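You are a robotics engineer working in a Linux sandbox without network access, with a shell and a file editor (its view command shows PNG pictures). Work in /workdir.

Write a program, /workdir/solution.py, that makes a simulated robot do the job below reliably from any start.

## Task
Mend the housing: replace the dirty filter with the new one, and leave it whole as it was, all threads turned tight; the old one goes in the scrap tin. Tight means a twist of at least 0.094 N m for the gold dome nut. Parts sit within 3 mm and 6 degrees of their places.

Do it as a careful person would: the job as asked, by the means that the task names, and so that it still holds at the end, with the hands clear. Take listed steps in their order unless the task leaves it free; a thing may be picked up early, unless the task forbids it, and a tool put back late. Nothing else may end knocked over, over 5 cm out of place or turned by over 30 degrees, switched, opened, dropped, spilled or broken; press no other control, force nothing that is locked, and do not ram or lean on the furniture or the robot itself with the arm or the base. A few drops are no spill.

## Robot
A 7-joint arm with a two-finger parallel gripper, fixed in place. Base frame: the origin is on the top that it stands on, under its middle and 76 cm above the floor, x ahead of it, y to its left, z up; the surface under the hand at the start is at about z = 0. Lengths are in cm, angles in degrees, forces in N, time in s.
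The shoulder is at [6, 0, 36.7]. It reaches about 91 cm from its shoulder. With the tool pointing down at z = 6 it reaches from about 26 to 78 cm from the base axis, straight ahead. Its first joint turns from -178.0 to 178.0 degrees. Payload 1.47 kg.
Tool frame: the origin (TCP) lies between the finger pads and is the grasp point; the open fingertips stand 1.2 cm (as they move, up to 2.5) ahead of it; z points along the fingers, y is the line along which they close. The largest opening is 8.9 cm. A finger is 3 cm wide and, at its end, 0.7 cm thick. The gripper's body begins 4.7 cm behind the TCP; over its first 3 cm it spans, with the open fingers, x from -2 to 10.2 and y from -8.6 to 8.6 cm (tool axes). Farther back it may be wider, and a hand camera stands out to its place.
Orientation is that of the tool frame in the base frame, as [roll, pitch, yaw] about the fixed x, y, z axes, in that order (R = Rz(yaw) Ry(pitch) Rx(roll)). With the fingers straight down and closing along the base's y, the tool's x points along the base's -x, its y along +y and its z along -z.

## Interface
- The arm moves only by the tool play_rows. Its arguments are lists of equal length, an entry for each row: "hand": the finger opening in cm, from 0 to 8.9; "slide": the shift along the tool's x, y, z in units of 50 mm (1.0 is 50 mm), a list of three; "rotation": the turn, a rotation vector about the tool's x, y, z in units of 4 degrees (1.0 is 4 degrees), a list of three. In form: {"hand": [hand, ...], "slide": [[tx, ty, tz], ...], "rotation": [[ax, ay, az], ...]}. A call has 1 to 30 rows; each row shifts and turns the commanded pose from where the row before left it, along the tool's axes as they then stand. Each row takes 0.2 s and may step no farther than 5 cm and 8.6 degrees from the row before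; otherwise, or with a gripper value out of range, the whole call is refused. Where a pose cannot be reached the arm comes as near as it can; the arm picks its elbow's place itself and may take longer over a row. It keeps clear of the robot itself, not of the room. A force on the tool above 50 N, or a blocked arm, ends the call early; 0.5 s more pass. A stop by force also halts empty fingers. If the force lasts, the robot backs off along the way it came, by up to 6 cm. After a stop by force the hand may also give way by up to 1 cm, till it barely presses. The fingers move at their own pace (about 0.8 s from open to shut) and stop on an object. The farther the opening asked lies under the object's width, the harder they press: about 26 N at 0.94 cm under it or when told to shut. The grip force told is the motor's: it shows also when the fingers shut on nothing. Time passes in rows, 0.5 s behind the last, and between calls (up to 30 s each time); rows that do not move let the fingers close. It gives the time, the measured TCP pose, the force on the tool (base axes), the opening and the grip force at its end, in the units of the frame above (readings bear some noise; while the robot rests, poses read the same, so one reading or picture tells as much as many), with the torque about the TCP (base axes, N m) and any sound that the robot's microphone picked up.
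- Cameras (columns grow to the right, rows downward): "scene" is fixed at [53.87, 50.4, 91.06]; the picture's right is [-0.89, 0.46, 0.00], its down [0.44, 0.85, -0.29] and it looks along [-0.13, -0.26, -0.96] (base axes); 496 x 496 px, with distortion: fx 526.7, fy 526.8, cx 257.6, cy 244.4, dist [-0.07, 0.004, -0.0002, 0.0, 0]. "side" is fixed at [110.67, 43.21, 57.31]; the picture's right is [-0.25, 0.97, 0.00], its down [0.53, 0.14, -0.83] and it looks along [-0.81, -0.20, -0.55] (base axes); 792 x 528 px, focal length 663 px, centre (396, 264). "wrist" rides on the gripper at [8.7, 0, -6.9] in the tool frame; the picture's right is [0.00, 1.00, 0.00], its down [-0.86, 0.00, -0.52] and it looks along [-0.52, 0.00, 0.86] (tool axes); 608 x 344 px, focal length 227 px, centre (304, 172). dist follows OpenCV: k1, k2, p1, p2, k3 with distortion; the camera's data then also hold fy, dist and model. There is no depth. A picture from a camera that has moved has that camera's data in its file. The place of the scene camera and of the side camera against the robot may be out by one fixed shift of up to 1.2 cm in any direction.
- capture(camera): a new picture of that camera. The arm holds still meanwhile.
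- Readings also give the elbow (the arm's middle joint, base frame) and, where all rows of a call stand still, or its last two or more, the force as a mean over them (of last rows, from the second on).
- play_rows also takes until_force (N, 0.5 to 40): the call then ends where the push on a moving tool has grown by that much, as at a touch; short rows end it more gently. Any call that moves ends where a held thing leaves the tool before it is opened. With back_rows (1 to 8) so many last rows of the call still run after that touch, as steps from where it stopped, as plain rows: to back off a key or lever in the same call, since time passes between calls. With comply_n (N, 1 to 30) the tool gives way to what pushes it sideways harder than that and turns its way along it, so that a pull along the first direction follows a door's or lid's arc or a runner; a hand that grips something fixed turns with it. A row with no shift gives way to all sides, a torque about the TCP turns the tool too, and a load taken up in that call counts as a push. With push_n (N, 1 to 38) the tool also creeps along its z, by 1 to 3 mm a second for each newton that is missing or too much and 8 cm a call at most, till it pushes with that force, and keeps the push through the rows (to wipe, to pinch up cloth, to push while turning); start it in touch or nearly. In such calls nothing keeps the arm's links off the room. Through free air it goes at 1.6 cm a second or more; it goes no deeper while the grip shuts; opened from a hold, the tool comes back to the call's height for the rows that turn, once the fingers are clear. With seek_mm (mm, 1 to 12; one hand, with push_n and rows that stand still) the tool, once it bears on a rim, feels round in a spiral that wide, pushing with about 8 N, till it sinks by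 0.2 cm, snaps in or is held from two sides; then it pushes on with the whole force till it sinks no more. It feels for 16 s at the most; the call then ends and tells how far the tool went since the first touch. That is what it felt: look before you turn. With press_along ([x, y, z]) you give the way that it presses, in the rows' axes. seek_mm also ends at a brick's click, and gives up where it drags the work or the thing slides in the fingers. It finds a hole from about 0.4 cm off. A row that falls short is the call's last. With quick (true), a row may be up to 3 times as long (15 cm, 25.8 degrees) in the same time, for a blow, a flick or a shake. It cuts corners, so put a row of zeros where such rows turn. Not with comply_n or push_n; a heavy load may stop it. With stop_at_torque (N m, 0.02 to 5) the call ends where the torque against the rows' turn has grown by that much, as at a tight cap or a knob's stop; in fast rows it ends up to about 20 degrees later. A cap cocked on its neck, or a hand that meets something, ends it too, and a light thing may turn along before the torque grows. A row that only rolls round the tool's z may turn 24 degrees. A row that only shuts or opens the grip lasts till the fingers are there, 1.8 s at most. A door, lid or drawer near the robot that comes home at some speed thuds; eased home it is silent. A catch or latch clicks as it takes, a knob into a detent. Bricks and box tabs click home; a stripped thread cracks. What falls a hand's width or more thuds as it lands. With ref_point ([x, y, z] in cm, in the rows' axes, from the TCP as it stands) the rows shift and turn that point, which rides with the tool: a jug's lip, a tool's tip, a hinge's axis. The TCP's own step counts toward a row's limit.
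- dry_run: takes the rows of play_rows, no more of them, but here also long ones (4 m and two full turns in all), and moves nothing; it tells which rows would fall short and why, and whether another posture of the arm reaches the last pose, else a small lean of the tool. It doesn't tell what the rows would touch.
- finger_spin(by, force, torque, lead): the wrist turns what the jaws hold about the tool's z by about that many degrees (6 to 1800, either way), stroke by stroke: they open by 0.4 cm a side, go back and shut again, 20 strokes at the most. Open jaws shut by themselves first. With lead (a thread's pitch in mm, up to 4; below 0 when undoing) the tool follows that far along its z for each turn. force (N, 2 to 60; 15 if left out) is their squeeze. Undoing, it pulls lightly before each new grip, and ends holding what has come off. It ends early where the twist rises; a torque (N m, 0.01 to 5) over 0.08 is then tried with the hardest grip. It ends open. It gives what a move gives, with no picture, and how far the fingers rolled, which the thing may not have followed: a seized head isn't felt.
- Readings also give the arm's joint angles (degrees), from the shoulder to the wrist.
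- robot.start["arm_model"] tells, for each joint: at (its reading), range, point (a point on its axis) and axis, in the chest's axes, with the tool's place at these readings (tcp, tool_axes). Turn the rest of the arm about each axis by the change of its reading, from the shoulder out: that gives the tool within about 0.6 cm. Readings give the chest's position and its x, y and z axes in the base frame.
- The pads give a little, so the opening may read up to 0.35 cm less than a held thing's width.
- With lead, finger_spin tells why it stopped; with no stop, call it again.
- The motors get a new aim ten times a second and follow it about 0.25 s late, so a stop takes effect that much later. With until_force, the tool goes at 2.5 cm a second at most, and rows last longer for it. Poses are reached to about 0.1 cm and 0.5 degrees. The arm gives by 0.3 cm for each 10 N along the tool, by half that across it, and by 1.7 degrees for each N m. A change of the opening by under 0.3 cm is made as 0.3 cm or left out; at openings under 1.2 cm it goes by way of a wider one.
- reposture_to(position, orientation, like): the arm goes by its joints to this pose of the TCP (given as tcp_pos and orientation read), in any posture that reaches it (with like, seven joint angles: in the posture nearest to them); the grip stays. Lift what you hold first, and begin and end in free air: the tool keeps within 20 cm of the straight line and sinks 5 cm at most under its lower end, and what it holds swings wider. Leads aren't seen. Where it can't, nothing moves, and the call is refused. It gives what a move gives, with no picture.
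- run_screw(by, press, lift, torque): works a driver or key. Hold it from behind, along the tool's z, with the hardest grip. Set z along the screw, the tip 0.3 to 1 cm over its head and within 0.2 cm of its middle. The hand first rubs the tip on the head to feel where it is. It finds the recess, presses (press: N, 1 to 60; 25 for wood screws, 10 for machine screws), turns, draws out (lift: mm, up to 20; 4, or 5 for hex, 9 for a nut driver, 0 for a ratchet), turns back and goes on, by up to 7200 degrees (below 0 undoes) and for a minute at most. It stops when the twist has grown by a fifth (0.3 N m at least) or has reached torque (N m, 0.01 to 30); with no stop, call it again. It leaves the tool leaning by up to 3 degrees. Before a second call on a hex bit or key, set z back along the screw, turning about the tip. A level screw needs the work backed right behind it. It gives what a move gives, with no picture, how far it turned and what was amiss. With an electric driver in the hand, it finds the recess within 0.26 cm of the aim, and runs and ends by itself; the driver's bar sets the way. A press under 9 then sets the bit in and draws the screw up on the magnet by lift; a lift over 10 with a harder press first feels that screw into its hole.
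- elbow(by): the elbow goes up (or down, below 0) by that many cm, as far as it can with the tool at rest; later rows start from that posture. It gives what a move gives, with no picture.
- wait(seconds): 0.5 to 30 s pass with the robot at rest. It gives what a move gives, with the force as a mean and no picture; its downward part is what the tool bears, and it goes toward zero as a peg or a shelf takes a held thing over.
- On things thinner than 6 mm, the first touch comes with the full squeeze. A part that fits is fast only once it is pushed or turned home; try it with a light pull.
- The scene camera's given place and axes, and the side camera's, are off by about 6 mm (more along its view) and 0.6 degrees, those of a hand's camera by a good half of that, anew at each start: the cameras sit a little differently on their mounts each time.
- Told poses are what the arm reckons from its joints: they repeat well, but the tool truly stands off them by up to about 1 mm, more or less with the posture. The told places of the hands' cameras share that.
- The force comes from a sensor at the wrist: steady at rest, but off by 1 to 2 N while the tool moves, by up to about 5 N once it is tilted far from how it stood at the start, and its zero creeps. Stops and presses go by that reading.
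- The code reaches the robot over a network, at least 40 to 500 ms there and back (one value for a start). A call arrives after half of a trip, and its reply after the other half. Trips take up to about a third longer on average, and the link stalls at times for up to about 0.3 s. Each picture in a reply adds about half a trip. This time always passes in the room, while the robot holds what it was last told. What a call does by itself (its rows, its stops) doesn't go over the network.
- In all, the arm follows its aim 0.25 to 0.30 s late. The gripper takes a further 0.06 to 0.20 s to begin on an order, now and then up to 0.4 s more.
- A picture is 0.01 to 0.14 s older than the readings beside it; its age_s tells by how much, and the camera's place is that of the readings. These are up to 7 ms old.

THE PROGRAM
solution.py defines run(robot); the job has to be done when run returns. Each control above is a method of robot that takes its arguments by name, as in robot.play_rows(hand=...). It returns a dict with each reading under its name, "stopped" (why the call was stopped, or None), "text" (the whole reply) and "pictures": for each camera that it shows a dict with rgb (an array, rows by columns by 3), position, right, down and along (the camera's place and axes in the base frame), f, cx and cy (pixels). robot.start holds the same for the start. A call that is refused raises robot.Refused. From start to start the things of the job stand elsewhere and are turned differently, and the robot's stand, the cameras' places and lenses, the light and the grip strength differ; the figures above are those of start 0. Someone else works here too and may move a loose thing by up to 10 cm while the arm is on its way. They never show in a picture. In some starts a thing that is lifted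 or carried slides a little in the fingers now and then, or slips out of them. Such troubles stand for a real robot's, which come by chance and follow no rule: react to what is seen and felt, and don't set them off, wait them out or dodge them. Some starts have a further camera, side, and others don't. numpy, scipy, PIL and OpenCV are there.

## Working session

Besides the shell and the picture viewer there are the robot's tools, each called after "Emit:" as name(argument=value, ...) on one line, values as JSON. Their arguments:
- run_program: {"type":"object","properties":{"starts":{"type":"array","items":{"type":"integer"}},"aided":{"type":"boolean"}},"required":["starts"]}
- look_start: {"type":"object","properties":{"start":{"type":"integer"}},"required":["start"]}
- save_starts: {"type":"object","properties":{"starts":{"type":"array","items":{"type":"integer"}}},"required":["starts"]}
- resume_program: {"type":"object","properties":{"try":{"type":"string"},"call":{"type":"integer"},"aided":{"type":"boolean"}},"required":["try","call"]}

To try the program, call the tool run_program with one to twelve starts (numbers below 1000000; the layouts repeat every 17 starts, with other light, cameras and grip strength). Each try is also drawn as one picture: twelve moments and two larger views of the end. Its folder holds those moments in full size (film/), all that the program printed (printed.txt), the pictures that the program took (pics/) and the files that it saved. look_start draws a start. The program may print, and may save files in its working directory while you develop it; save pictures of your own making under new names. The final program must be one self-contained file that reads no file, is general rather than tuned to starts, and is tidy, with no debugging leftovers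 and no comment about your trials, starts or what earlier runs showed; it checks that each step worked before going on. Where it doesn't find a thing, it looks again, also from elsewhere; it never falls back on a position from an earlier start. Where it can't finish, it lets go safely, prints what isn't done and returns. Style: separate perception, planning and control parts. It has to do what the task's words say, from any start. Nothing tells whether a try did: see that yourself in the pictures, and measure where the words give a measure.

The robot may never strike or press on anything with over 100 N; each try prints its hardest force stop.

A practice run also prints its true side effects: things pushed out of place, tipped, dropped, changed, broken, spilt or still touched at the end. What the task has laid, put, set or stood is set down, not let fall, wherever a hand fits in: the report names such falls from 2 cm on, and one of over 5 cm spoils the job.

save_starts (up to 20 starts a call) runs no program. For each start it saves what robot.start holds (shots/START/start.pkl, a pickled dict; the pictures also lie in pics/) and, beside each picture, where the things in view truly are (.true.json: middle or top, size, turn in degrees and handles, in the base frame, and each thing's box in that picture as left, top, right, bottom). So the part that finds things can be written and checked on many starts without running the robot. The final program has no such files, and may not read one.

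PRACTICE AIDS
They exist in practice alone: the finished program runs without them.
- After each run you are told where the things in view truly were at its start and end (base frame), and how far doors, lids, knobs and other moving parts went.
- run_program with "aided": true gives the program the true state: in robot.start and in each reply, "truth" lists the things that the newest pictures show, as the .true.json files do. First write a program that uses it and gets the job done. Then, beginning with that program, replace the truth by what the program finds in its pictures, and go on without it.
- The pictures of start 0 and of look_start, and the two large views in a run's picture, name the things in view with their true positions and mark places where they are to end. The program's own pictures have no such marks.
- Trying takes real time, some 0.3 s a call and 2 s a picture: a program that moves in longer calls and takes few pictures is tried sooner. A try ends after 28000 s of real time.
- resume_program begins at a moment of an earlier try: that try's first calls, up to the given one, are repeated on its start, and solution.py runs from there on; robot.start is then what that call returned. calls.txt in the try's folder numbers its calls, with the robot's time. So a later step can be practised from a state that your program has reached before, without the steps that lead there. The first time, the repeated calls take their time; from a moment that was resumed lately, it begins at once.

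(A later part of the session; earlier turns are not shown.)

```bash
class Part:
    """A loose thing of the job. Off the housing, `pose` is where it was last seen or put."""
    shape: Shape
    seat: Pose             # its place on the housing, in the cover's frame
    mounted: bool = True
    pose: Pose = None


def new_part(shape, foot, x=0.0, mounted=True):
    return Part(shape, Pose(np.array([x, 0, foot + shape.height / 2])), mounted)


@dataclass
class Workplace:
    """What is known of the bench."""
    parts: list
    cover: Pose = None
    board: Slab = None
    mat: Slab = None
    tin: Slab = None

    def level(self, z):
        return self.cover.p[2] + z

    def seat(self, part):
        return self.cover @ part.seat

    def pose_of(self, part):
        return self.seat(part) if part.mounted else part.pose

    def cylinders(self, leave_out):
        """The cover and the parts as upright cylinders (middle of the top, radius)."""
        things = list(zip(self.cover(COVER_BULK[:, :3]), COVER_BULK[:, 3]))
        for part in self.parts:
            pose = self.pose_of(part)
            if part is not leave_out and pose is not None:
                top = pose(part.shape.corners)[:, 2].max()
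                things += [(at_height(pose([x, 0, 0]), top), radius * (1.5 if pose.tilt > 20 else 1))
                           for x, radius in part.shape.footprint]
        return things

    def ground(self, points, margin=0.0, leave_out=None):
        """The height of the tallest thing within `margin` of each point."""
        # The leaflet leans on its stand behind the board; the robot has its own stand.
        behind = -self.board.pose.inverse()(points)[..., 1] - self.board.half[1] + margin
        in_tin = self.tin.inset(points)
        layers = [(behind > 2, self.level(BENCH_Z) + (behind - 2) / 0.59),
                  (apart(points, np.zeros(2)) < 19 + margin, 12.0),
                  (self.board.inset(points) > -margin, self.level(BOARD_Z)),
                  (self.mat.inset(points) > -margin, self.level(MAT_Z)),
                  (in_tin > 0, self.level(TIN_FLOOR_Z)),
                  (np.abs(in_tin - 0.2) < margin + 0.2, self.level(TIN_RIM_Z))]
        layers += [(apart(points, top) < radius + margin, top[2])
                   for top, radius in self.cylinders(leave_out)]
        height = np.full(points.shape[:-1], self.level(BENCH_Z))
        for covered, top in layers:
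            height = np.where(covered, np.maximum(height, top), height)
        return height


def bearing(point):
    """The heading at which the last joint stands in its middle."""
    return azimuth(point - SHOULDER)


def hand_boxes(opening):
    """The hand in the tool frame: (least x, most x, half width, most z, least z)."""
    half = opening / 2
    return [(-1.1, 1.1, half + 0.8, FINGER_REACH - 0.1, 0.5), (-1.5, 1.5, half + 2.4, 0.0, -2.0),
            (-2.0, 2.0, half + 4.2, -2.0, -4.7), (-2.2, 10.5, 8.6, -4.7, -8.0),
            (-5.0, 12.0, 8.6, -8.0, -12.0), (-5.5, 5.5, 5.5, -12.0, -30.0)]


def hand_points(opening):
    """Points all over the hand, in the tool frame."""
    points = []
    for x0, x1, half, front, back in hand_boxes(opening):
        axes = [np.linspace(a, b, int(abs(b - a) / 1.6) + 2) for a, b in ((x0, x1), (-half, half))]
        points.append(np.stack(np.meshgrid(*axes, [front, back]), -1).reshape(-1, 3))
    return np.vstack(points)


def hand_cost(place, tool, opening, part):
    """Low where the hand is clear of things and the arm is at ease."""
    points = tool(hand_points(opening))
    touching, close = (max(0.0, np.max(place.ground(points, margin, part) - points[:, 2]))
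                       for margin in (0.4, 1.5))
    twisted = abs(wrap(heading_of(tool.R) - bearing(tool.p)))
    cramped = max(0.0, 27 - apart(tool.p, SHOULDER))
    return (60 * touching + 4 * close + 0.02 * twisted + 0.6 * max(0.0, twisted - HALF_STROKE)
            + 2 * cramped)


def grasps(shape, pose):
    """The tool's poses for taking a part; the first has the camera toward its x or its top end."""
    if pose.tilt < 45:
        return [Pose(pose([0, 0, shape.hang]), pose.R @ hand_axes(spin))
                for spin in np.arange(0, 360, shape.period or 15)]
    along = azimuth(pose.R[:, 2])
    return [Pose(pose.p + shape.side_hang * UP, hand_axes(along + flip)) for flip in (0, 180)]


def plan_grasp(place, part):
    options = grasps(part.shape, place.pose_of(part))
    if part.mounted:
        return options[0]
    costs = [hand_cost(place, tool, part.shape.opening, part) for tool in options]
    if len(options) == 2:
        costs[1] += 15      # the cap keeps its way round, and a lying part can be stood up at once
    return options[int(np.argmin(costs))]


def plan_parking(place, part, held, source, pitch=0.0, reserved=()):
    """The tool's pose for setting a held part down on the bare board, near `source`."""
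    shape, board = part.shape, place.board
    things = place.cylinders(part) + list(reserved)
    spots = board.pose(level_grid(np.zeros(3), 26, 1.3).reshape(-1, 3))
    best_cost, best = np.inf, None
    for spot in sorted(spots[board.inset(spots) > 3.2], key=lambda s: apart(s, source)):
        if apart(spot, source) > best_cost:
            break
        for heading in board.pose.yaw + np.arange(0, 360, 15 if pitch else 30):
            R = hand_axes(heading, pitch)
            pose = Pose(np.zeros(3), R @ held.R)
            pose = pose.shifted(spot - pose(shape.corners)[:, 2].min() * UP)
            if any(min(board.inset(c) - 0.6, -place.mat.inset(c), -place.tin.inset(c) - 1,
                       min(apart(c, top) - radius for top, radius in things) - 1.2) < r + 0.5
                   for c, r in [(pose([x, 0, 0]), r) for x, r in shape.footprint]):
                continue
            tool = Pose(pose.p - R @ held.p, R)
            cost = apart(spot, source) + hand_cost(place, tool, shape.opening, part)
            if pitch:
                cost += 2 * max(0.0, 30 - apart(tool([0, 0, -25]), SHOULDER))
            if cost < best_cost:
                best_cost, best = cost, tool
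    if best is None:
        raise Trouble(f"there is no room on the board for the {shape.name}")
    return best


def plan_route(place, part, held, start, end):
    """TCP points that carry a part from over `start` to over `end`, as low as things allow.

    A part that slips out of the fingers comes to least harm from low over a level top, so the
    route goes round tall things, and rather on the leaflet's side than along the bench's edge.
    """
    shape, step = part.shape, 0.25
    corners = held(shape.corners)
    discs = [(apart(corners, np.zeros(2)).max(), corners[:, 2].max())]
    discs += [(np.hypot(max(-x0, x1), half), front) for x0, x1, half, front, _ in hand_boxes(shape.width)[:3]]
    grid = place.cover(level_grid(np.array([4.0, 0, 0]), 42, step))
    needed = np.max([place.ground(grid, radius + 0.6, part) + depth + 0.7 for radius, depth in discs], axis=0)
    needed = np.maximum(needed, place.level(STUD_TOP_Z + 1.3) - 4.7)
    fall = needed - corners[:, 2].max() - place.level(BOARD_Z)
    edgeward = np.clip(place.board.pose.inverse()(grid)[..., 1] / 5 + 1.2, 0.6, 2.5)
    risk = 1 + edgeward * np.maximum(fall - 1.5, 0) + 3 * np.clip(1.5 - place.board.inset(grid), 0, 3)

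    def look_up(table, points):
        cells = (place.cover.inverse()(points)[..., :2] - [4, 0]) / step + len(table) // 2
        cells = np.clip(np.rint(cells).astype(int), 0, len(table) - 1)
        return table[cells[..., 1], cells[..., 0]]

    nodes = place.cover(level_grid(np.zeros(3), 36, 3.0).reshape(-1, 3))
    nodes = np.vstack([start, end, nodes[place.board.inset(nodes) > 0]])
    lengths = apart(nodes[:, None], nodes[None])
    first, second = np.nonzero((lengths < 13) | (np.arange(len(nodes)) < 2)[:, None])
    shares = np.linspace(0.02, 0.98, 25)[None, :, None]
    samples = nodes[first, None] * (1 - shares) + nodes[second, None] * shares
    costs = np.zeros_like(lengths)
    costs[first, second] = lengths[first, second] * look_up(risk, samples).mean(1) + 1.0
    toward_end = dijkstra(costs, directed=False, indices=1, return_predecessors=True)[1]

    points, node = [nodes[0]], 0
    while node != 1:
        onward = toward_end[node]
        points += list(np.linspace(nodes[node], nodes[onward], int(lengths[node, onward] / 0.4) + 2)[1:])
        node = onward
    points = np.array(points)
    run = np.r_[0, np.cumsum(apart(points[1:], points[:-1]))]
    points[:, 2] = np.max(look_up(needed, points)[None] - 2.5 * np.abs(run[:, None] - run[None]), axis=1)
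    return points


def plan_insertion(shape, held, goal, heading):
    """The tool's pose that brings a part, `held` in the tool frame, upright to `goal`."""
    axis = held.R[:, 2]
    pitch = np.degrees(np.arctan2(axis[0], -axis[2]))
    pitch = pitch if abs(pitch) > 2.5 else 0.0
    if shape is CAP:
        heading += wrap(goal.yaw - azimuth(hand_axes(heading, pitch) @ held.R[:, 0]), 180)
    R = hand_axes(heading, pitch)
    return Pose(goal.p - R @ held.p, R)

E
cat > src/3_arm.py <<'E'

# ======================================================================================
# Control: the arm
# ======================================================================================

class Lost(Exception):
    """A part is not, or no longer, in the hand or where it was expected."""


class Arm:
    """Moves the tool and keeps track of its commanded pose, `aim`."""

    def __init__(self, robot):
        self.robot = robot
        self.reading = robot.start
        self.opening = min(8.9, robot.start["width"])
        self.load = None            # the shape between the fingers
        self.aim = self.tool

    # ---- Readings

    @property
    def tool(self):
        return Pose(np.array(self.reading["tcp_pos"], float), turn("xyz", self.reading["orientation"]))

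    @property
    def width(self):
        return self.reading["width"]

    @property
    def push(self):
        """The upward force on the tool."""
        return self.reading["wrist_force"][2]

    @property
    def heading(self):
        return self.reachable_heading(self.aim)

    @staticmethod
    def reachable_heading(pose):
        """The pose's heading, counted so that the last joint gets there within its range."""
        return bearing(pose.p) + wrap(heading_of(pose.R) - bearing(pose.p))

    def twist(self, samples):
        """The mean torque against a clockwise turn."""
        values = []
        for _ in range(samples):
            self.reading = self.robot.wait(seconds=0.5)
            values.append(self.reading["ft_torque"][2])
        return float(np.mean(values))

    # ---- Moves

    def play(self, rows, **stops):
        """Play (opening, slide, rotation) rows; True if they were not played to the end."""
        for first in range(0, len(rows), 30):
            hand, slide, rotation = zip(*rows[first:first + 30])
            self.reading = self.robot.play_rows(
                hand=[float(h) for h in hand],
                slide=(np.array(slide, float) / 5).tolist(),
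                rotation=(np.array(rotation, float) / 4).tolist(), **stops)
            if self.reading["stopped"] or "out of reach" in self.reading["text"]:
                return True
        return False

    def follow(self, points, R, step=3.0, touch=None):
        """Go along a line of points while turning to R; True if `touch` stopped the move."""
        start, end = self.aim, Pose(np.array(points[-1], float), R)
        line = np.vstack([start.p, points])
        run = np.r_[0, np.cumsum(np.linalg.norm(np.diff(line, axis=0), axis=1) + 1e-9)]
        headings = np.array([self.reachable_heading(pose) for pose in (start, end)])
        leans = np.array([Rotation.from_matrix(hand_axes(h).T @ pose.R).as_rotvec(degrees=True)
                          for h, pose in zip(headings, (start, end))])
        swing = abs(headings[1] - headings[0]) + np.linalg.norm(leans[1] - leans[0])
        count = int(np.ceil(max(run[-1] / step, swing / (4.0 if self.load else 7.5))))
        rows, pose = [], start
        for share in np.arange(1, count + 1) / count:
            mix = np.array([1 - share, share])
            onward = Pose(np.array([np.interp(share * run[-1], run, column) for column in line.T]),
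                          hand_axes(mix @ headings) @ Rotation.from_rotvec(mix @ leans, degrees=True).as_matrix())
            row = pose.inverse() @ onward
            rows.append((self.opening, row.p, Rotation.from_matrix(row.R).as_rotvec(degrees=True)))
            pose = onward
        stopped = self.play(rows, **({"until_force": touch} if touch else {}))
        touched = stopped and touch is not None and "force" in (self.reading["stopped"] or "")
        if touched:
            along = (end.p - start.p) / run[-1]
            self.aim = Pose(start.p + along * ((self.tool.p - start.p) @ along), R)
        elif stopped or np.linalg.norm(self.tool.p - end.p) > 1.0:
            self.aim = self.tool
            self.check_load()
            raise Trouble(f"the arm fell short ({self.reading['stopped'] or 'out of reach'})")
        else:
            self.aim = end
        self.check_load()
        return touched

    def move(self, pose, step=3.0, touch=None):
        return self.follow([pose.p], pose.R, step, touch)

    def move_z(self, z, step=3.0, touch=None):
        return self.move(Pose(at_height(self.aim.p, z), self.aim.R), step, touch)

    def rise(self, z, step=3.0):
        if z > self.aim.p[2] + 0.1:
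            self.move_z(z, step)

    def travel(self, pose):
        """Go up to the pose's height if need be, across, and down to it."""
        self.rise(pose.p[2])
        self.move(Pose(at_height(pose.p, self.aim.p[2]), pose.R))
        if self.aim.p[2] > pose.p[2] + 0.1:
            self.move(pose)

    def settle(self, pose, step=3.0):
        """Go to a pose in free air and correct what the arm misses it by."""
        self.move(pose, step)
        for _ in range(2):
            miss = self.tool.p - pose.p
            turned = np.degrees(Rotation.from_matrix(pose.R.T @ self.tool.R).magnitude())
            if np.linalg.norm(miss) < 0.11 and turned < 0.8:
                return
            self.aim = Pose(self.aim.p + 0.6 * miss, self.tool.R if turned > 0.8 else pose.R)
            self.follow([pose.p + 0.4 * UP, pose.p], pose.R, 0.4)

    def roll(self, angle, step=24.0, **stops):
        """Turn about the tool's axis, anticlockwise from above; True if it was stopped."""
        count = int(np.ceil(abs(angle) / step - 1e-6))
        if count == 0:
            return False
        stopped = self.play([(self.opening, (0, 0, 0), (0, 0, -angle / count))] * count, **stops)
        if stopped:
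            angle = heading_of(self.tool.R) - self.heading
        self.aim = Pose(self.aim.p, self.aim.R @ turn("z", -angle))
        self.check_load()
        return stopped

    # ---- Fingers

    def set_fingers(self, opening):
        self.opening, self.load = opening, None
        self.play([(opening, (0, 0, 0), (0, 0, 0))] * 2)

    def grip(self, shape):
        """Close the fingers hard on a part."""
        self.set_fingers(max(0.0, shape.width - 1.3))
        if not -0.35 < self.width - shape.width < 0.35:
            raise Lost(f"the fingers did not close on the {shape.name}")
        self.load = shape

    def check_load(self):
        if self.load and (self.width < self.load.width - 0.5 or self.reading["grasp_force"] < 3):
            shape, self.load = self.load, None
            raise Lost(f"the {shape.name} slipped out of the fingers")

    # ---- Posture

    def square_up(self):
        """Bring the arm back into one upright plane if its elbow has strayed from it."""
        angles, aim = self.reading["joint angles"], self.aim
        middle = bearing(aim.p) - self.heading
        if abs(angles[2]) < 50 and abs(angles[6] - middle) < 20:
            return
        model, chest = self.robot.start["arm_model"], np.array(self.reading["chest position"])

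        def misses(angles):
            tool = Pose(np.array(model["tcp"], float), np.array(model["tool_axes"], float).T)
            for axis, point, angle, told in reversed(list(zip(model["axis"], model["point"], angles, model["at"]))):
                R = Rotation.from_rotvec(np.array(axis) * (angle - told), degrees=True).as_matrix()
                tool = Pose(point - R @ point, R) @ tool
            return np.r_[tool.p + chest - aim.p, 0.1 * angles[2],
                         20 * Rotation.from_matrix(tool.R.T @ aim.R).as_rotvec()]

        like = least_squares(misses, [bearing(aim.p), 0, 0, 140, 0, 35, middle]).x
        try:
            self.reading = self.robot.reposture_to(
                position=aim.p.tolist(), like=like.tolist(),
                orientation=Rotation.from_matrix(aim.R).as_euler("xyz", degrees=True).tolist())
        except self.robot.Refused:
            return      # the arm can work on as it stands
        self.aim = self.tool

E
cat > src/4_job.py <<'E'

# ======================================================================================
# Control: looking round
# ======================================================================================

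OVERVIEW_Z = 36.0
SURE_SUPPORT = 0.33        # edge support at which a part is taken as seen
CLEAR_Z = 11.0             # in the cover's frame: empty fingers pass over everything

# (x, y, z in the cover's frame, heading, pitch) of the views that calibrate the hand camera.
BENCH_VIEW = (-1, 2, 23, 90, 0)
CALIBRATION_VIEWS = [BENCH_VIEW, (4, 2, 12.5, 90, 20), (4, 4, 12.5, 90, -18),
                     (4, 0, 12.5, 0, -18), (2, 0, 10.5, 0, 0), (3, 0, 12.5, -90, 0)]


class Eyes:
    """Takes the hand camera where it is needed and keeps the workplace up to date."""

    def __init__(self, robot, arm, place):
        self.robot, self.arm, self.place = robot, arm, place
        self.mount = np.zeros(6)

    def look(self):
        return View(self.robot.capture(camera="wrist")["pictures"]["wrist"], self.mount)

    def station(self, x, y, z, heading, pitch):
        return self.place.cover @ Pose(np.array([x, y, z], float), hand_axes(heading, pitch))

    def look_at(self, point, heading, height):
        """A view from `height` over `point`, with the point a little ahead of the fingers."""
        tcp = point + turn("z", heading) @ [0.35 * height - 6.3, 0, height]
        tcp[2] = max(tcp[2], self.place.level(CLEAR_Z), self.place.ground(tcp, 13) - 3)
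        self.arm.travel(Pose(tcp, hand_axes(heading)))
        return self.look()

    def survey(self):
        """Find the cover, calibrate the hand camera on it, and map the bench; returns the views."""
        arm, place = self.arm, self.place
        for _ in range(3):
            views = [self.find_cover()]
            for station in CALIBRATION_VIEWS:
                arm.move(self.station(*station))
                views.append(self.look())
            result = calibrate(views, place.cover)
            if result:
                break
        else:
            raise Trouble("the hand camera could not be calibrated")
        self.mount, place.cover = result
        self.feel_cap_top()
        for view in views:
            view.remount(self.mount)
        boards = [board for view in views[:2] if (board := find_board(view, place.cover))]
        if not boards:
            raise Trouble("the board is not to be seen")
        place.board = min(boards, key=lambda board: np.abs(board.half - BOARD_HALF).sum())
        place.mat = Slab(place.cover @ Pose(MAT_MIDDLE), MAT_HALF)
        self.update_tin(views[0])
        return views

    def find_cover(self):
        """Find the cover in the fixed cameras, or else by looking round; returns a view from above."""
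        arm, bench = self.arm, np.array([45.0, 0.0, -BENCH_Z])
        shots = self.robot.capture(camera="scene") if self.place.cover else self.robot.start
        hints = [search_cover(View(picture), bench, 50) for picture in shots["pictures"].values()]
        stations = [(pose([6, 2, 0]), pose.yaw + 90)
                    for score, pose in sorted(hints, key=lambda hint: -hint[0]) if score > 0.3]
        stations += [(np.array([45.0, y, 0]), heading) for heading in (0, 90) for y in (0, 25, -25)]
        for point, heading in stations:
            arm.travel(Pose(at_height(point, OVERVIEW_Z), hand_axes(heading)))
            arm.square_up()
            view = self.look()
            score, cover = search_cover(view, at_height(point, bench[2]), 30)
            if score > 0.5:
                self.place.cover = cover
                if apart(cover([6, 2, 0]), point) < 6:
                    return view
                arm.travel(self.station(6, 2, OVERVIEW_Z - cover.p[2], 90, 0))
                return self.look()
        raise Trouble("the housing is nowhere to be seen")

    def feel_cap_top(self):
        """Touch the cap with shut fingers, which settles all heights."""
        arm, place = self.arm, self.place
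        over = self.station(0, 0, CAP_TOP_Z + 5, 90, 0)
        expected = place.level(CAP_TOP_Z) + 2.47
        arm.travel(over)
        arm.set_fingers(0.0)
        arm.move_z(expected + 0.6)
        if not arm.move_z(expected - 0.7, step=0.1, touch=3):
            raise Trouble("the cap is not where the pictures show it")
        error = 0.8 * (arm.tool.p[2] - expected)
        place.cover.p[2] += error
        self.mount[:3] -= error * np.array([0, -0.52, 0.86])      # the tool's z in the camera's axes
        arm.move(over)
        arm.set_fingers(8.9)

    def update_cover(self):
        """Follow the cover, which lies loose, in a new view; returns the view."""
        view = self.look()
        cover = track_cover(view, self.place.cover, 1.0)
        if cover is None:
            raise Lost("the cover is not where it was")
        self.place.cover = cover
        return view

    def update_tin(self, view):
        place = self.place
        tin = find_tin(view, place.cover)
        for x, heading in ((22, 90), (22, 0), (-12, 90)):
            tin = tin or find_tin(self.look_at(place.cover([x, 2, 0]), place.cover.yaw + heading, 30), place.cover)
        if tin is None:
            raise Trouble("the scrap tin is not to be seen")
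        if place.tin is None or apart(tin.pose.p, place.tin.pose.p) > 1.5:
            place.tin = tin

    def check_bench(self):
        """See from above that everything is still where it was, and find what is not."""
        place = self.place
        self.arm.travel(self.station(*BENCH_VIEW))
        self.arm.square_up()
        view = self.look()
        cover = track_cover(view, place.cover, 1.0)
        if cover is None:
            score, cover = search_cover(view, place.cover.p, 25)
            cover = track_cover(view, cover, 0.6) if score > 0.4 else None
        if cover is None:
            raise Trouble("the cover is no longer to be seen")
        place.cover = cover
        self.update_tin(view)
        for part in place.parts:
            if not part.mounted and part.pose and place.tin.inset(part.pose.p) < 0:
                try:
                    self.see(part.shape, part.pose, view)
                except Lost:
                    self.find(part, part.pose.p)

    def see(self, shape, pose, view):
        """The exact pose of a part that rests about at `pose`."""
        twist = 8 if pose.tilt > 20 else {"nut": 15, "cap": 4}.get(shape.name, 0)
        support, pose = fit_part(shape, [view], pose, (0.3, 0.3, 0), (0, 0, twist))
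        if support < (0.2 if shape is CAP and apart(pose.p, self.place.cover.p) < 9 else SURE_SUPPORT):
            raise Lost(f"the {shape.name} is not where it was")
        return pose

    def find(self, part, near):
        """Search for a part, first close to `near`, then all over the bench and from elsewhere."""
        place, yaw = self.place, self.place.cover.yaw
        part.mounted, part.pose = False, None
        self.arm.rise(place.level(CLEAR_Z))
        self.arm.set_fingers(8.9)

        def close_look(point):
            point = at_height(point, place.cover.p[2])
            views = [self.look_at(point, yaw + heading, 15) for heading in (90, 0)]
            return self.identify(part, views, point, 13)

        if close_look(near):
            return
        for x, headings in ((4, (90, 0)), (-14, (45, -45)), (22, (135, 45))):
            centre = place.cover([x, 0, 0])
            views = [self.look_at(centre, yaw + heading, 31) for heading in headings]
            if self.identify(part, views, centre, 32) and (part.mounted or close_look(part.pose.p)):
                return
        raise Trouble(f"the {part.shape.name} is nowhere to be seen")

    def identify(self, part, views, centre, half):
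        """Note where the views show the part, and tell whether they do."""
        place, shape, seat = self.place, part.shape, self.place.seat(part)
        part.mounted, part.pose = False, None
        inside = next((p for p in place.parts if p.mounted and p.shape.period == 0), None)
        at_housing = all(view.shows(seat.p, 25) for view in views)
        guesses = []
        if at_housing and shape.period == 0 and inside is None:
            part.mounted = all(filter_in_bore(shape, view, seat) for view in views)
            if part.mounted:
                return True
        elif at_housing and shape is NUT:
            guesses = [seat.shifted(0.7 * UP)]
        elif at_housing and shape is CAP and inside and not filter_in_bore(inside.shape, views[0], place.seat(inside)):
            guesses = [Pose(seat.p + up * UP, seat.R @ turn("y", lean))
                       for up, lean in ((0, 0), (1.2, 0), (2.4, 0), (1.2, 15), (1.2, -15))]
        least = 0.2 if shape is CAP and guesses else SURE_SUPPORT
        guesses += [guess for view in views[:2] for guess in search_part(shape, view, centre, half, place.ground)]
        others = [(place.pose_of(p).p, p.shape.width / 2) for p in place.parts
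                  if p.shape.colour == shape.colour and place.pose_of(p) is not None]
        for guess in guesses:
            support, pose = fit_loose_part(shape, views, guess, place.ground)
            if support > least and all(apart(pose.p, point) > radius + 0.4 for point, radius in others):
                least, part.pose = support, pose
        return part.pose is not None

    def see_held(self, shape, held, view):
        """The pose in the tool frame of the part between the fingers, last known as `held`."""
        tool = self.arm.tool
        shift, twist = {"nut": ((0.2, 0, 0), (0, 0, 0)),
                        "cap": ((0.2, 0, 0.2), (0, 3, 5))}.get(shape.name, ((0.2, 0, 0.25), (0, 5, 0)))
        support, pose = fit_part(shape, [view], tool @ held, shift, twist, tool.R)
        return (tool.inverse() @ pose) if support > 0.25 else None


# ======================================================================================
# Control: the job
# ======================================================================================

TIGHT = 0.094
ATTEMPTS = 6
CARRY_STEP = 0.9           # cm in a row, with a part in the fingers


class Job:
    def __init__(self, robot):
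        self.nuts = [new_part(NUT, NUT_SEAT_Z, x) for x in STUDS]
        self.cap = new_part(CAP, CAP_SEAT_Z)
        self.old = new_part(OLD_FILTER, BORE_FLOOR_Z)
        self.new = new_part(NEW_FILTER, BORE_FLOOR_Z, mounted=False)
        self.place = Workplace([*self.nuts, self.cap, self.old, self.new])
        self.arm = Arm(robot)
        self.eyes = Eyes(robot, self.arm, self.place)
        self.held = None           # the pose of the part between the fingers, in the tool frame

    def steps(self):
        first, second = self.nuts
        return [("find the housing, the tin and the new filter", self.survey),
                ("take off the first nut", lambda: self.transfer(first, self.park, self.out_of_the_way)),
                ("take off the second nut", lambda: self.transfer(second, self.park, self.out_of_the_way)),
                ("take off the cap", lambda: self.transfer(self.cap, self.park, self.out_of_the_way)),
                ("put the dirty filter in the tin", lambda: self.transfer(self.old, self.scrap, self.in_tin)),
                ("put in the new filter", lambda: self.transfer(self.new, self.insert, self.seated, True)),
                ("put on the cap", lambda: self.transfer(self.cap, self.insert, self.seated, True)),
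                ("screw on the second nut", lambda: self.transfer(second, self.screw_on, self.seated, True)),
                ("screw on the first nut", lambda: self.transfer(first, self.screw_on, self.seated, True)),
                ("see that the housing is whole", self.inspect)]

    def survey(self):
        views, centre = self.eyes.survey(), self.place.cover([-4, 0, 0])
        if not self.eyes.identify(self.new, views[:3], centre, 30):
            self.eyes.find(self.new, self.place.cover([-13, 0, 0]))

    def transfer(self, part, deliver, done, upright=False):
        """Take a part and deliver it; if it is lost on the way, find it and begin again."""
        for _ in range(ATTEMPTS):
            try:
                self.eyes.check_bench()
                if part.mounted and part.shape is NUT:
                    self.unscrew(part)
                else:
                    self.take(part)
                if upright and (self.arm.aim @ self.held).tilt > 45:
                    self.stand_up(part)
                else:
                    deliver(part)
            except Lost as reason:
                print(f"Looking again, as {reason}.")
                self.recover(part)
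            if done(part):
                return
        raise Trouble(f"the {part.shape.name} was not in its place after {ATTEMPTS} attempts")

    def recover(self, part):
        arm = self.arm
        if arm.load:
            self.park(part)
            return
        arm.set_fingers(part.shape.opening)
        near = arm.aim.p if self.place.pose_of(part) is None else self.place.pose_of(part).p
        arm.rise(self.place.level(CLEAR_Z), step=1.0)
        if not part.mounted:
            self.eyes.find(part, near)

    def out_of_the_way(self, part):
        return not part.mounted and apart(part.pose.p, self.place.cover.p) > 7.5

    def in_tin(self, part):
        return not part.mounted and self.place.tin.inset(part.pose.p) > 1.5 and \
            part.pose.p[2] < self.place.level(TIN_FLOOR_Z) + 3

    def seated(self, part):
        return part.mounted

    # ---- Taking and putting

    def take(self, part):
        """Look at a part from close by and grip it."""
        arm, place, eyes, shape = self.arm, self.place, self.eyes, part.shape
        tool = plan_grasp(place, part)
        arm.set_fingers(shape.opening)
        arm.travel(Pose(at_height(tool.p, max(place.level(CLEAR_Z), tool.p[2] + 5)), tool.R))
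        if part.mounted:
            eyes.update_cover()
        else:
            arm.move(tool @ Pose(-4 * UP))
            part.pose = eyes.see(shape, part.pose, eyes.look())
        pose = place.pose_of(part)
        tool = max(grasps(shape, pose), key=lambda option: np.trace(option.R.T @ tool.R))
        self.reach_round(tool, shape)
        self.grip(shape)
        self.held = arm.tool.inverse() @ pose
        self.held.p[1] = 0.0        # the fingers centre it
        if shape is not CAP and pose.tilt < 45:
            self.held.R = hand_axes(0)
        part.mounted, part.pose = False, None
        arm.move_z(arm.aim.p[2] + 0.8, step=0.3)

    def reach_round(self, tool, shape):
        arm = self.arm
        arm.settle(tool @ Pose(-2.5 * UP))
        if arm.move(tool, step=0.5, touch=4) and np.linalg.norm(arm.aim.p - tool.p) > 0.4:
            raise Lost(f"the fingers met something over the {shape.name}")

    def grip(self, shape):
        """Grip a part; a nut that is met by its corners is gripped again, half a side on."""
        arm = self.arm
        arm.grip(shape)
        if shape is NUT and arm.width > NUT.width + 0.15 and self.held_upright():
            arm.set_fingers(NUT.opening)
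            arm.roll(-30 * np.sign(arm.heading - bearing(arm.aim.p)))
            arm.grip(shape)

    def held_upright(self):
        return True

    def carry(self, part, tool):
        """Carry the held part, low and slowly, till it is over the tool's pose."""
        arm = self.arm
        route = plan_route(self.place, part, self.held, arm.aim.p, tool.p)
        arm.rise(route[0, 2], CARRY_STEP)
        route[-1, 2] = max(route[-1, 2], tool.p[2] + 0.5)
        arm.follow(route, hand_axes(heading_of(tool.R)), CARRY_STEP)

    def set_down(self, tool):
        """Lower the held part till it bears; returns how far over the tool's pose that is."""
        arm = self.arm
        arm.settle(Pose(at_height(tool.p, arm.aim.p[2]), tool.R), CARRY_STEP)
        if not arm.move_z(tool.p[2] - 1.5, step=0.25, touch=3):
            raise Lost(f"the {arm.load.name} found nothing to rest on")
        return arm.tool.p[2] - tool.p[2]

    def let_go(self, part):
        arm = self.arm
        part.pose = arm.tool @ self.held
        arm.set_fingers(part.shape.opening)
        arm.move(arm.aim @ Pose(-3 * UP), step=1.0)
        arm.rise(self.place.level(CLEAR_Z))

    def lay_flat(self, part, floor):
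        """Note a part that has been let go as resting flat at that height."""
        shape, pose = part.shape, part.pose
        if pose.tilt < 45:
            part.pose = Pose(at_height(pose.p, floor + shape.height / 2), turn("z", pose.yaw))
        else:
            part.pose = Pose(at_height(pose.p, floor + shape.width / 2), lying(azimuth(pose.R[:, 2])))

    def park(self, part):
        """Set the held part down on the board, leaving room for the cap."""
        place, reserved = self.place, []
        if self.cap.mounted and self.cap.shape is CAP and part is not self.cap:
            held = Pose(CAP.hang * UP, hand_axes(0))
            spot = plan_parking(place, self.cap, held, place.cover.p)
            reserved = [(spot(point), 1.8) for point in ring(3.0, 0, 8)]
        tool = plan_parking(place, part, self.held, self.arm.aim.p, reserved=reserved)
        self.carry(part, tool)
        self.set_down(tool)
        self.let_go(part)
        self.lay_flat(part, place.level(BOARD_Z))

    def stand_up(self, part):
        """Raise the top end of a part that is held lying, and let it settle upright on the board."""
        arm = self.arm
        if self.held.R[0, 2] < 0:       # its top end is away from the camera: turn it round first
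            self.park(part)
            return
        tool = plan_parking(self.place, part, self.held, arm.aim.p, TIPPING_PITCH)
        self.carry(part, tool.shifted(2.5 * UP))
        arm.move(Pose(at_height(tool.p, arm.aim.p[2]), tool.R), CARRY_STEP)
        self.set_down(tool)
        self.let_go(part)
        arm.move(Pose(arm.aim.p + 5 * UP, hand_axes(arm.heading)))
        self.eyes.find(part, part.pose.p)

    def scrap(self, part):
        place, arm = self.place, self.arm
        R = hand_axes(place.cover.yaw)
        depth = self.held(part.shape.corners)[:, 2].max()
        tool = Pose(at_height(place.tin.pose.p, place.level(TIN_FLOOR_Z) + depth), R)
        self.carry(part, tool.shifted(2.8 * UP))
        tin = find_tin(self.eyes.look(), place.cover)
        if tin is None or apart(tin.pose.p, place.tin.pose.p) > 1.5:
            raise Lost("the tin is not where it was")
        self.set_down(tool)
        self.let_go(part)
        self.lay_flat(part, place.level(TIN_FLOOR_Z))

    def line_up(self, part, rise):
        """Bring the held part over its seat and measure both; returns the pose it is to go to."""
        place, shape = self.place, part.shape
        heading = place.cover.yaw + (90 if shape is NUT else 0)
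        self.carry(part, plan_insertion(shape, self.held, place.seat(part).shifted(rise * UP), heading))
        held = self.eyes.see_held(shape, self.held, self.eyes.update_cover())
        if held is None or held.tilt < 160:
            raise Lost(f"the {shape.name} has shifted in the fingers")
        self.held = held
        return place.seat(part)

    def insert(self, part):
        """Lower the new filter into the bore, or the cap over the studs."""
        arm, shape = self.arm, part.shape
        for _ in range(3):
            seat = self.line_up(part, 2.8)
            if self.set_down(plan_insertion(shape, self.held, seat, arm.heading)) < 0.45:
                self.let_go(part)
                part.mounted = True
                return
            print(f"The {shape.name} did not go home; lining it up again.")
        raise Lost(f"the {shape.name} does not go home")

    # ---- The nuts

    def held_by_thread(self, slack):
        """Pull lightly on the gripped nut. `slack` is the upward force with free fingers."""
        arm, z = self.arm, self.arm.aim.p[2]
        for lift in (0.27, 0.42, 0.57, 0.72):
            arm.move_z(z + lift)
            if slack - arm.push > 2.0:
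                arm.move_z(z + 0.05)
                return True
        return False

    def swing_back(self, angle, z):
        arm = self.arm
        arm.set_fingers(NUT.opening)
        arm.roll(angle)
        arm.move_z(z)

    def stroke(self, way):
        """The whole sides of the nut by which the hand can turn that way (1 undoes)."""
        return 60 * round((bearing(self.arm.aim.p) + way * HALF_STROKE - self.arm.heading) / 60)

    def unscrew(self, nut):
        """Turn a nut off its stud, stroke by stroke, and end holding it."""
        arm, place = self.arm, self.place
        arm.set_fingers(NUT.opening)
        arm.travel(self.eyes.station(nut.seat.p[0], 0, CLEAR_Z, 0, 0))
        view = self.eyes.update_cover()
        flats = self.eyes.see(NUT, place.seat(nut), view).yaw
        tcp = place.seat(nut).p + NUT.hang * UP
        first = bearing(tcp) - HALF_STROKE
        self.reach_round(Pose(tcp, hand_axes(first + wrap(flats - first, 60))), NUT)
        z = tcp[2]
        for _ in range(20):
            slack = arm.push
            self.grip(NUT)
            angle = self.stroke(1)
            arm.roll(angle)
            z += THREAD_PITCH * angle / 360
            if not self.held_by_thread(slack):
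                self.held = Pose(NUT.hang * UP, hand_axes(0))
                nut.mounted, nut.pose = False, None
                return
            self.swing_back(-2 * HALF_STROKE, z)
        raise Trouble("the nut does not come off")

    def screw_on(self, nut):
        """Start the held nut on its stud, run it down and tighten it."""
        arm = self.arm
        for _ in range(3):
            on_tip = self.line_up(nut, 0.9).shifted(0.7 * UP)
            slack = arm.push
            tool = plan_insertion(NUT, self.held, on_tip, bearing(on_tip.p) + HALF_STROKE)
            if abs(self.set_down(tool)) < 0.6:
                arm.roll(-2 * HALF_STROKE, step=12)
                if self.held_by_thread(slack):
                    break
            print("The nut did not catch the thread; lining it up again.")
        else:
            raise Lost("the nut does not catch the thread")
        nut.mounted = True
        z, lowest = arm.aim.p[2], self.place.seat(nut).p[2] + NUT.hang
        for _ in range(20):
            z = max(z - 0.2, lowest)
            self.swing_back(2 * HALF_STROKE, z)
            idle = arm.twist(3)
            self.grip(NUT)
            if self.run_down(idle):
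                break
        else:
            raise Trouble("the nut does not come to its seat")
        self.tighten(idle)
        arm.rise(self.place.level(CLEAR_Z))

    def run_down(self, idle):
        """Turn the gripped nut on by a stroke; True if it has come to its seat."""
        arm = self.arm
        end = arm.heading + self.stroke(-1)
        while arm.heading > end + 1:
            arm.roll(end - arm.heading, step=12, stop_at_torque=0.05)
            if arm.twist(3) - idle > 0.035:
                return True
        return False

    def tighten(self, idle):
        arm = self.arm
        out = []
        for _ in range(20):
            out.append((round(arm.heading), round(arm.twist(4) - idle, 3), arm.width))
            if arm.width > 1.40:
                break
            arm.roll(-2)
        print(out)
        arm.set_fingers(NUT.opening)

    def inspect(self):
        self.eyes.check_bench()
        view = self.eyes.look_at(self.place.cover.p, self.place.cover.yaw + 90, 15)
        for nut in self.nuts:
            self.eyes.see(NUT, self.place.seat(nut), view)


def run(robot):
    job = Job(robot)
    steps = job.steps()
    for index, (name, step) in enumerate(steps):
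        try:
            step()
        except (Trouble, Lost, robot.Refused) as reason:
            print(f"Stopped: {reason}. Not done: " + "; ".join(name for name, _ in steps[index:]) + ".")
            return
    print("Done.")
E
sed -i "s/_JOB\[0\].mount/_JOB[0].eyes.mount/; s/_say('mount', j.mount.round(3).*/_say('mount', j.eyes.mount.round(3))/" dev/wrap.py
cat > dev/t7.py <<'E'
exec(open('/workdir/dev/lib.py').read())
import time
for st in (0,1,2,3,5,7,10,12):
    S=load(f'runs/013_start{st}'); V=[View(s['pictures']['wrist']) for s in S[:13]]
    class Rb: start=dict(S[0]['tcp'])
    j=Job(Rb); pl=j.place
    m,pl.cover=calibrate([V[i] for i in (0,1,2,5,7,10,11,12)],search_cover(V[1],np.array([45,15,2.7]),35)[1])
    pl.board=min([find_board(v,pl.cover) for v in V[:2]],key=lambda b:np.abs(b.half-BOARD_HALF).sum()); pl.tin=find_tin(V[0],pl.cover); pl.mat=Slab(pl.cover@Pose(MAT_MIDDLE),MAT_HALF)
    t=time.time(); j.eyes.identify(j.new,[V[0],V[1],V[11]],pl.cover([-4,0,0]),30); L=pl.cover.inverse(); f=lambda P:f"{L(P.p)[:2].round(1)}h{wrap(heading_of(P.R)):.0f}"
    out=[f"board {pl.board.half.round(1)} new {L(j.new.pose.p).round(1)} {f(plan_grasp(pl,j.new))} {time.time()-t:.1f}s"]
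    for part in j.nuts+[j.cap]:
        held=Pose(part.shape.hang*UP,hand_axes(0)); res=[]; t=time.time()
        if part is not j.cap:
            spot=plan_parking(pl,j.cap,Pose(CAP.hang*UP,hand_axes(0)),pl.cover.p); res=[(spot(p),1.8) for p in ring(3,0,8)]
        src=pl.seat(part).p; tool=plan_parking(pl,part,held,src,reserved=res); part.mounted=False
        r=plan_route(pl,part,held,src,tool.p); part.pose=tool@held; out.append(f"{f(tool)} c{hand_cost(pl,tool,part.shape.opening,part):.0f} {time.time()-t:.1f}s")
    print(st,' | '.join(out))
    if st in (0,3):
        print(L(r)[::5].round(1).tolist())
        j.old.mounted=False; print(L(plan_route(pl,j.old,Pose(3.4*UP,hand_axes(0)),pl.cover.p,pl.tin.pose.p))[::7].round(1).tolist())
        for part in (j.new,j.nuts[0]):
            tool=plan_parking(pl,part,Pose(part.shape.side_hang*UP,hand_axes(0).T@lying(0)),part.pose.p,60); print('  tip',f(tool),hand_cost(pl,tool,part.shape.opening,part))
E
python3 dev/t7.py
```

```text
0 board [25.4 11.5] new [-12.8   7.1   0.4] [-12.7   7.1]h47 3.5s | [-3.8  8.8]h60 c0 2.4s | [1.4 8.8]h60 c0 1.9s | [-10.4  -2.8]h30 c0 1.1s
[[0.0, 0.0, 8.7], [-1.8, -0.9, 8.7], [-3.5, -1.8, 8.7], [-5.3, -2.6, 8.7], [-7.2, -3.0, 8.7], [-9.2, -2.9, 5.7]]
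[[0.0, 0.0, 9.2], [1.5, -2.2, 9.2], [3.0, -4.5, 8.2], [4.5, -6.8, 6.2], [6.0, -9.0, 6.1], [8.7, -9.0, 4.8], [11.4, -9.0, 4.8], [14.1, -9.0, 4.8], [16.8, -9.0, 4.8], [18.5, -7.5, 4.8], [19.4, -4.9, 4.8], [20.3, -2.2, 7.6], [21.2, 0.4, 7.6], [22.1, 3.1, 5.6]]
  tip [-13.9   7.8]h-15 1.3332479240701014
  tip [-4.3 10.6]h-75 10.773841316437148
1 board [25.5 11.5] new [-13.    2.6   0.4] [-13.    2.7]h45 3.2s | [-8.9  6.2]h30 c0 2.5s | [1.5 8.8]h60 c0 1.5s | [-11.6  -4.2]h60 c1 1.0s
2 board [25.4 11.5] new [-10.9   5.8   0.5] [-10.9   5.8]h54 3.6s | [-3.9  8.8]h60 c0 2.4s | [1.3 8.8]h60 c0 2.0s | [-10.4  -4.2]h30 c0 1.3s
3 board [25.4 11.5] new [-16.6  -1.3   0.4] [-16.5  -1.2]h44 3.5s | [-8.8 -4.2]h30 c0 2.2s | [1.6 8.8]h60 c0 2.1s | [-11.4   3.6]h0 c1 1.5s
[[0.0, 0.0, 8.7], [-1.4, -1.4, 8.7], [-2.7, -2.7, 8.7], [-4.4, -2.3, 8.7], [-6.2, -1.4, 8.7], [-7.9, -0.5, 8.7], [-9.4, 0.7, 6.8], [-10.5, 2.3, 4.3]]
[[0.0, 0.0, 9.2], [1.5, -2.2, 9.2], [3.0, -4.5, 8.2], [4.5, -6.8, 6.2], [6.0, -9.0, 6.1], [8.8, -9.0, 4.8], [11.6, -9.0, 4.8], [14.4, -9.0, 4.8], [17.2, -9.0, 4.8], [18.6, -7.1, 4.8], [19.5, -4.5, 4.8], [20.4, -1.8, 7.6], [21.3, 0.8, 7.6], [22.2, 3.5, 5.0]]
  tip [-15.6  -0.6]h-75 2.4127369602583446
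  tip [-20.5   3.6]h-45 9.632686389129608
5 board [25.5 11.5] new [-10.1  -7.9   0.4] [-9.9 -7.8]h22 3.4s | [-7.6  7.5]h30 c0 2.9s | [1.5 8.8]h60 c0 2.5s | [-10.2   2.3]h30 c1 1.5s
7 board [25.4 12.7] new [-8.8 -8.6  0.4] [-8.8 -8.5]h14 3.0s | [-7.7  7.6]h31 c0 2.8s | [1.4 9. ]h61 c0 2.0s | [-10.2   1.1]h31 c1 1.2s
10 board [23.9 11.4] new [-11.6   5.6   0.4] [-11.6   5.7]h21 2.7s | [-5.2  8.8]h29 c0 2.1s | [-1.3  8.8]h59 c6 2.0s | [-10.5  -2.8]h-31 c1 1.2s
12 board [25.4 11.5] new [-16.3   2.8   0.4] [-16.2   2.8]h48 3.6s | [-7.8  2.3]h150 c2 2.5s | [10.4  8.8]h90 c1 2.2s | [-10.4  -5.5]h30 c0 1.3s
```

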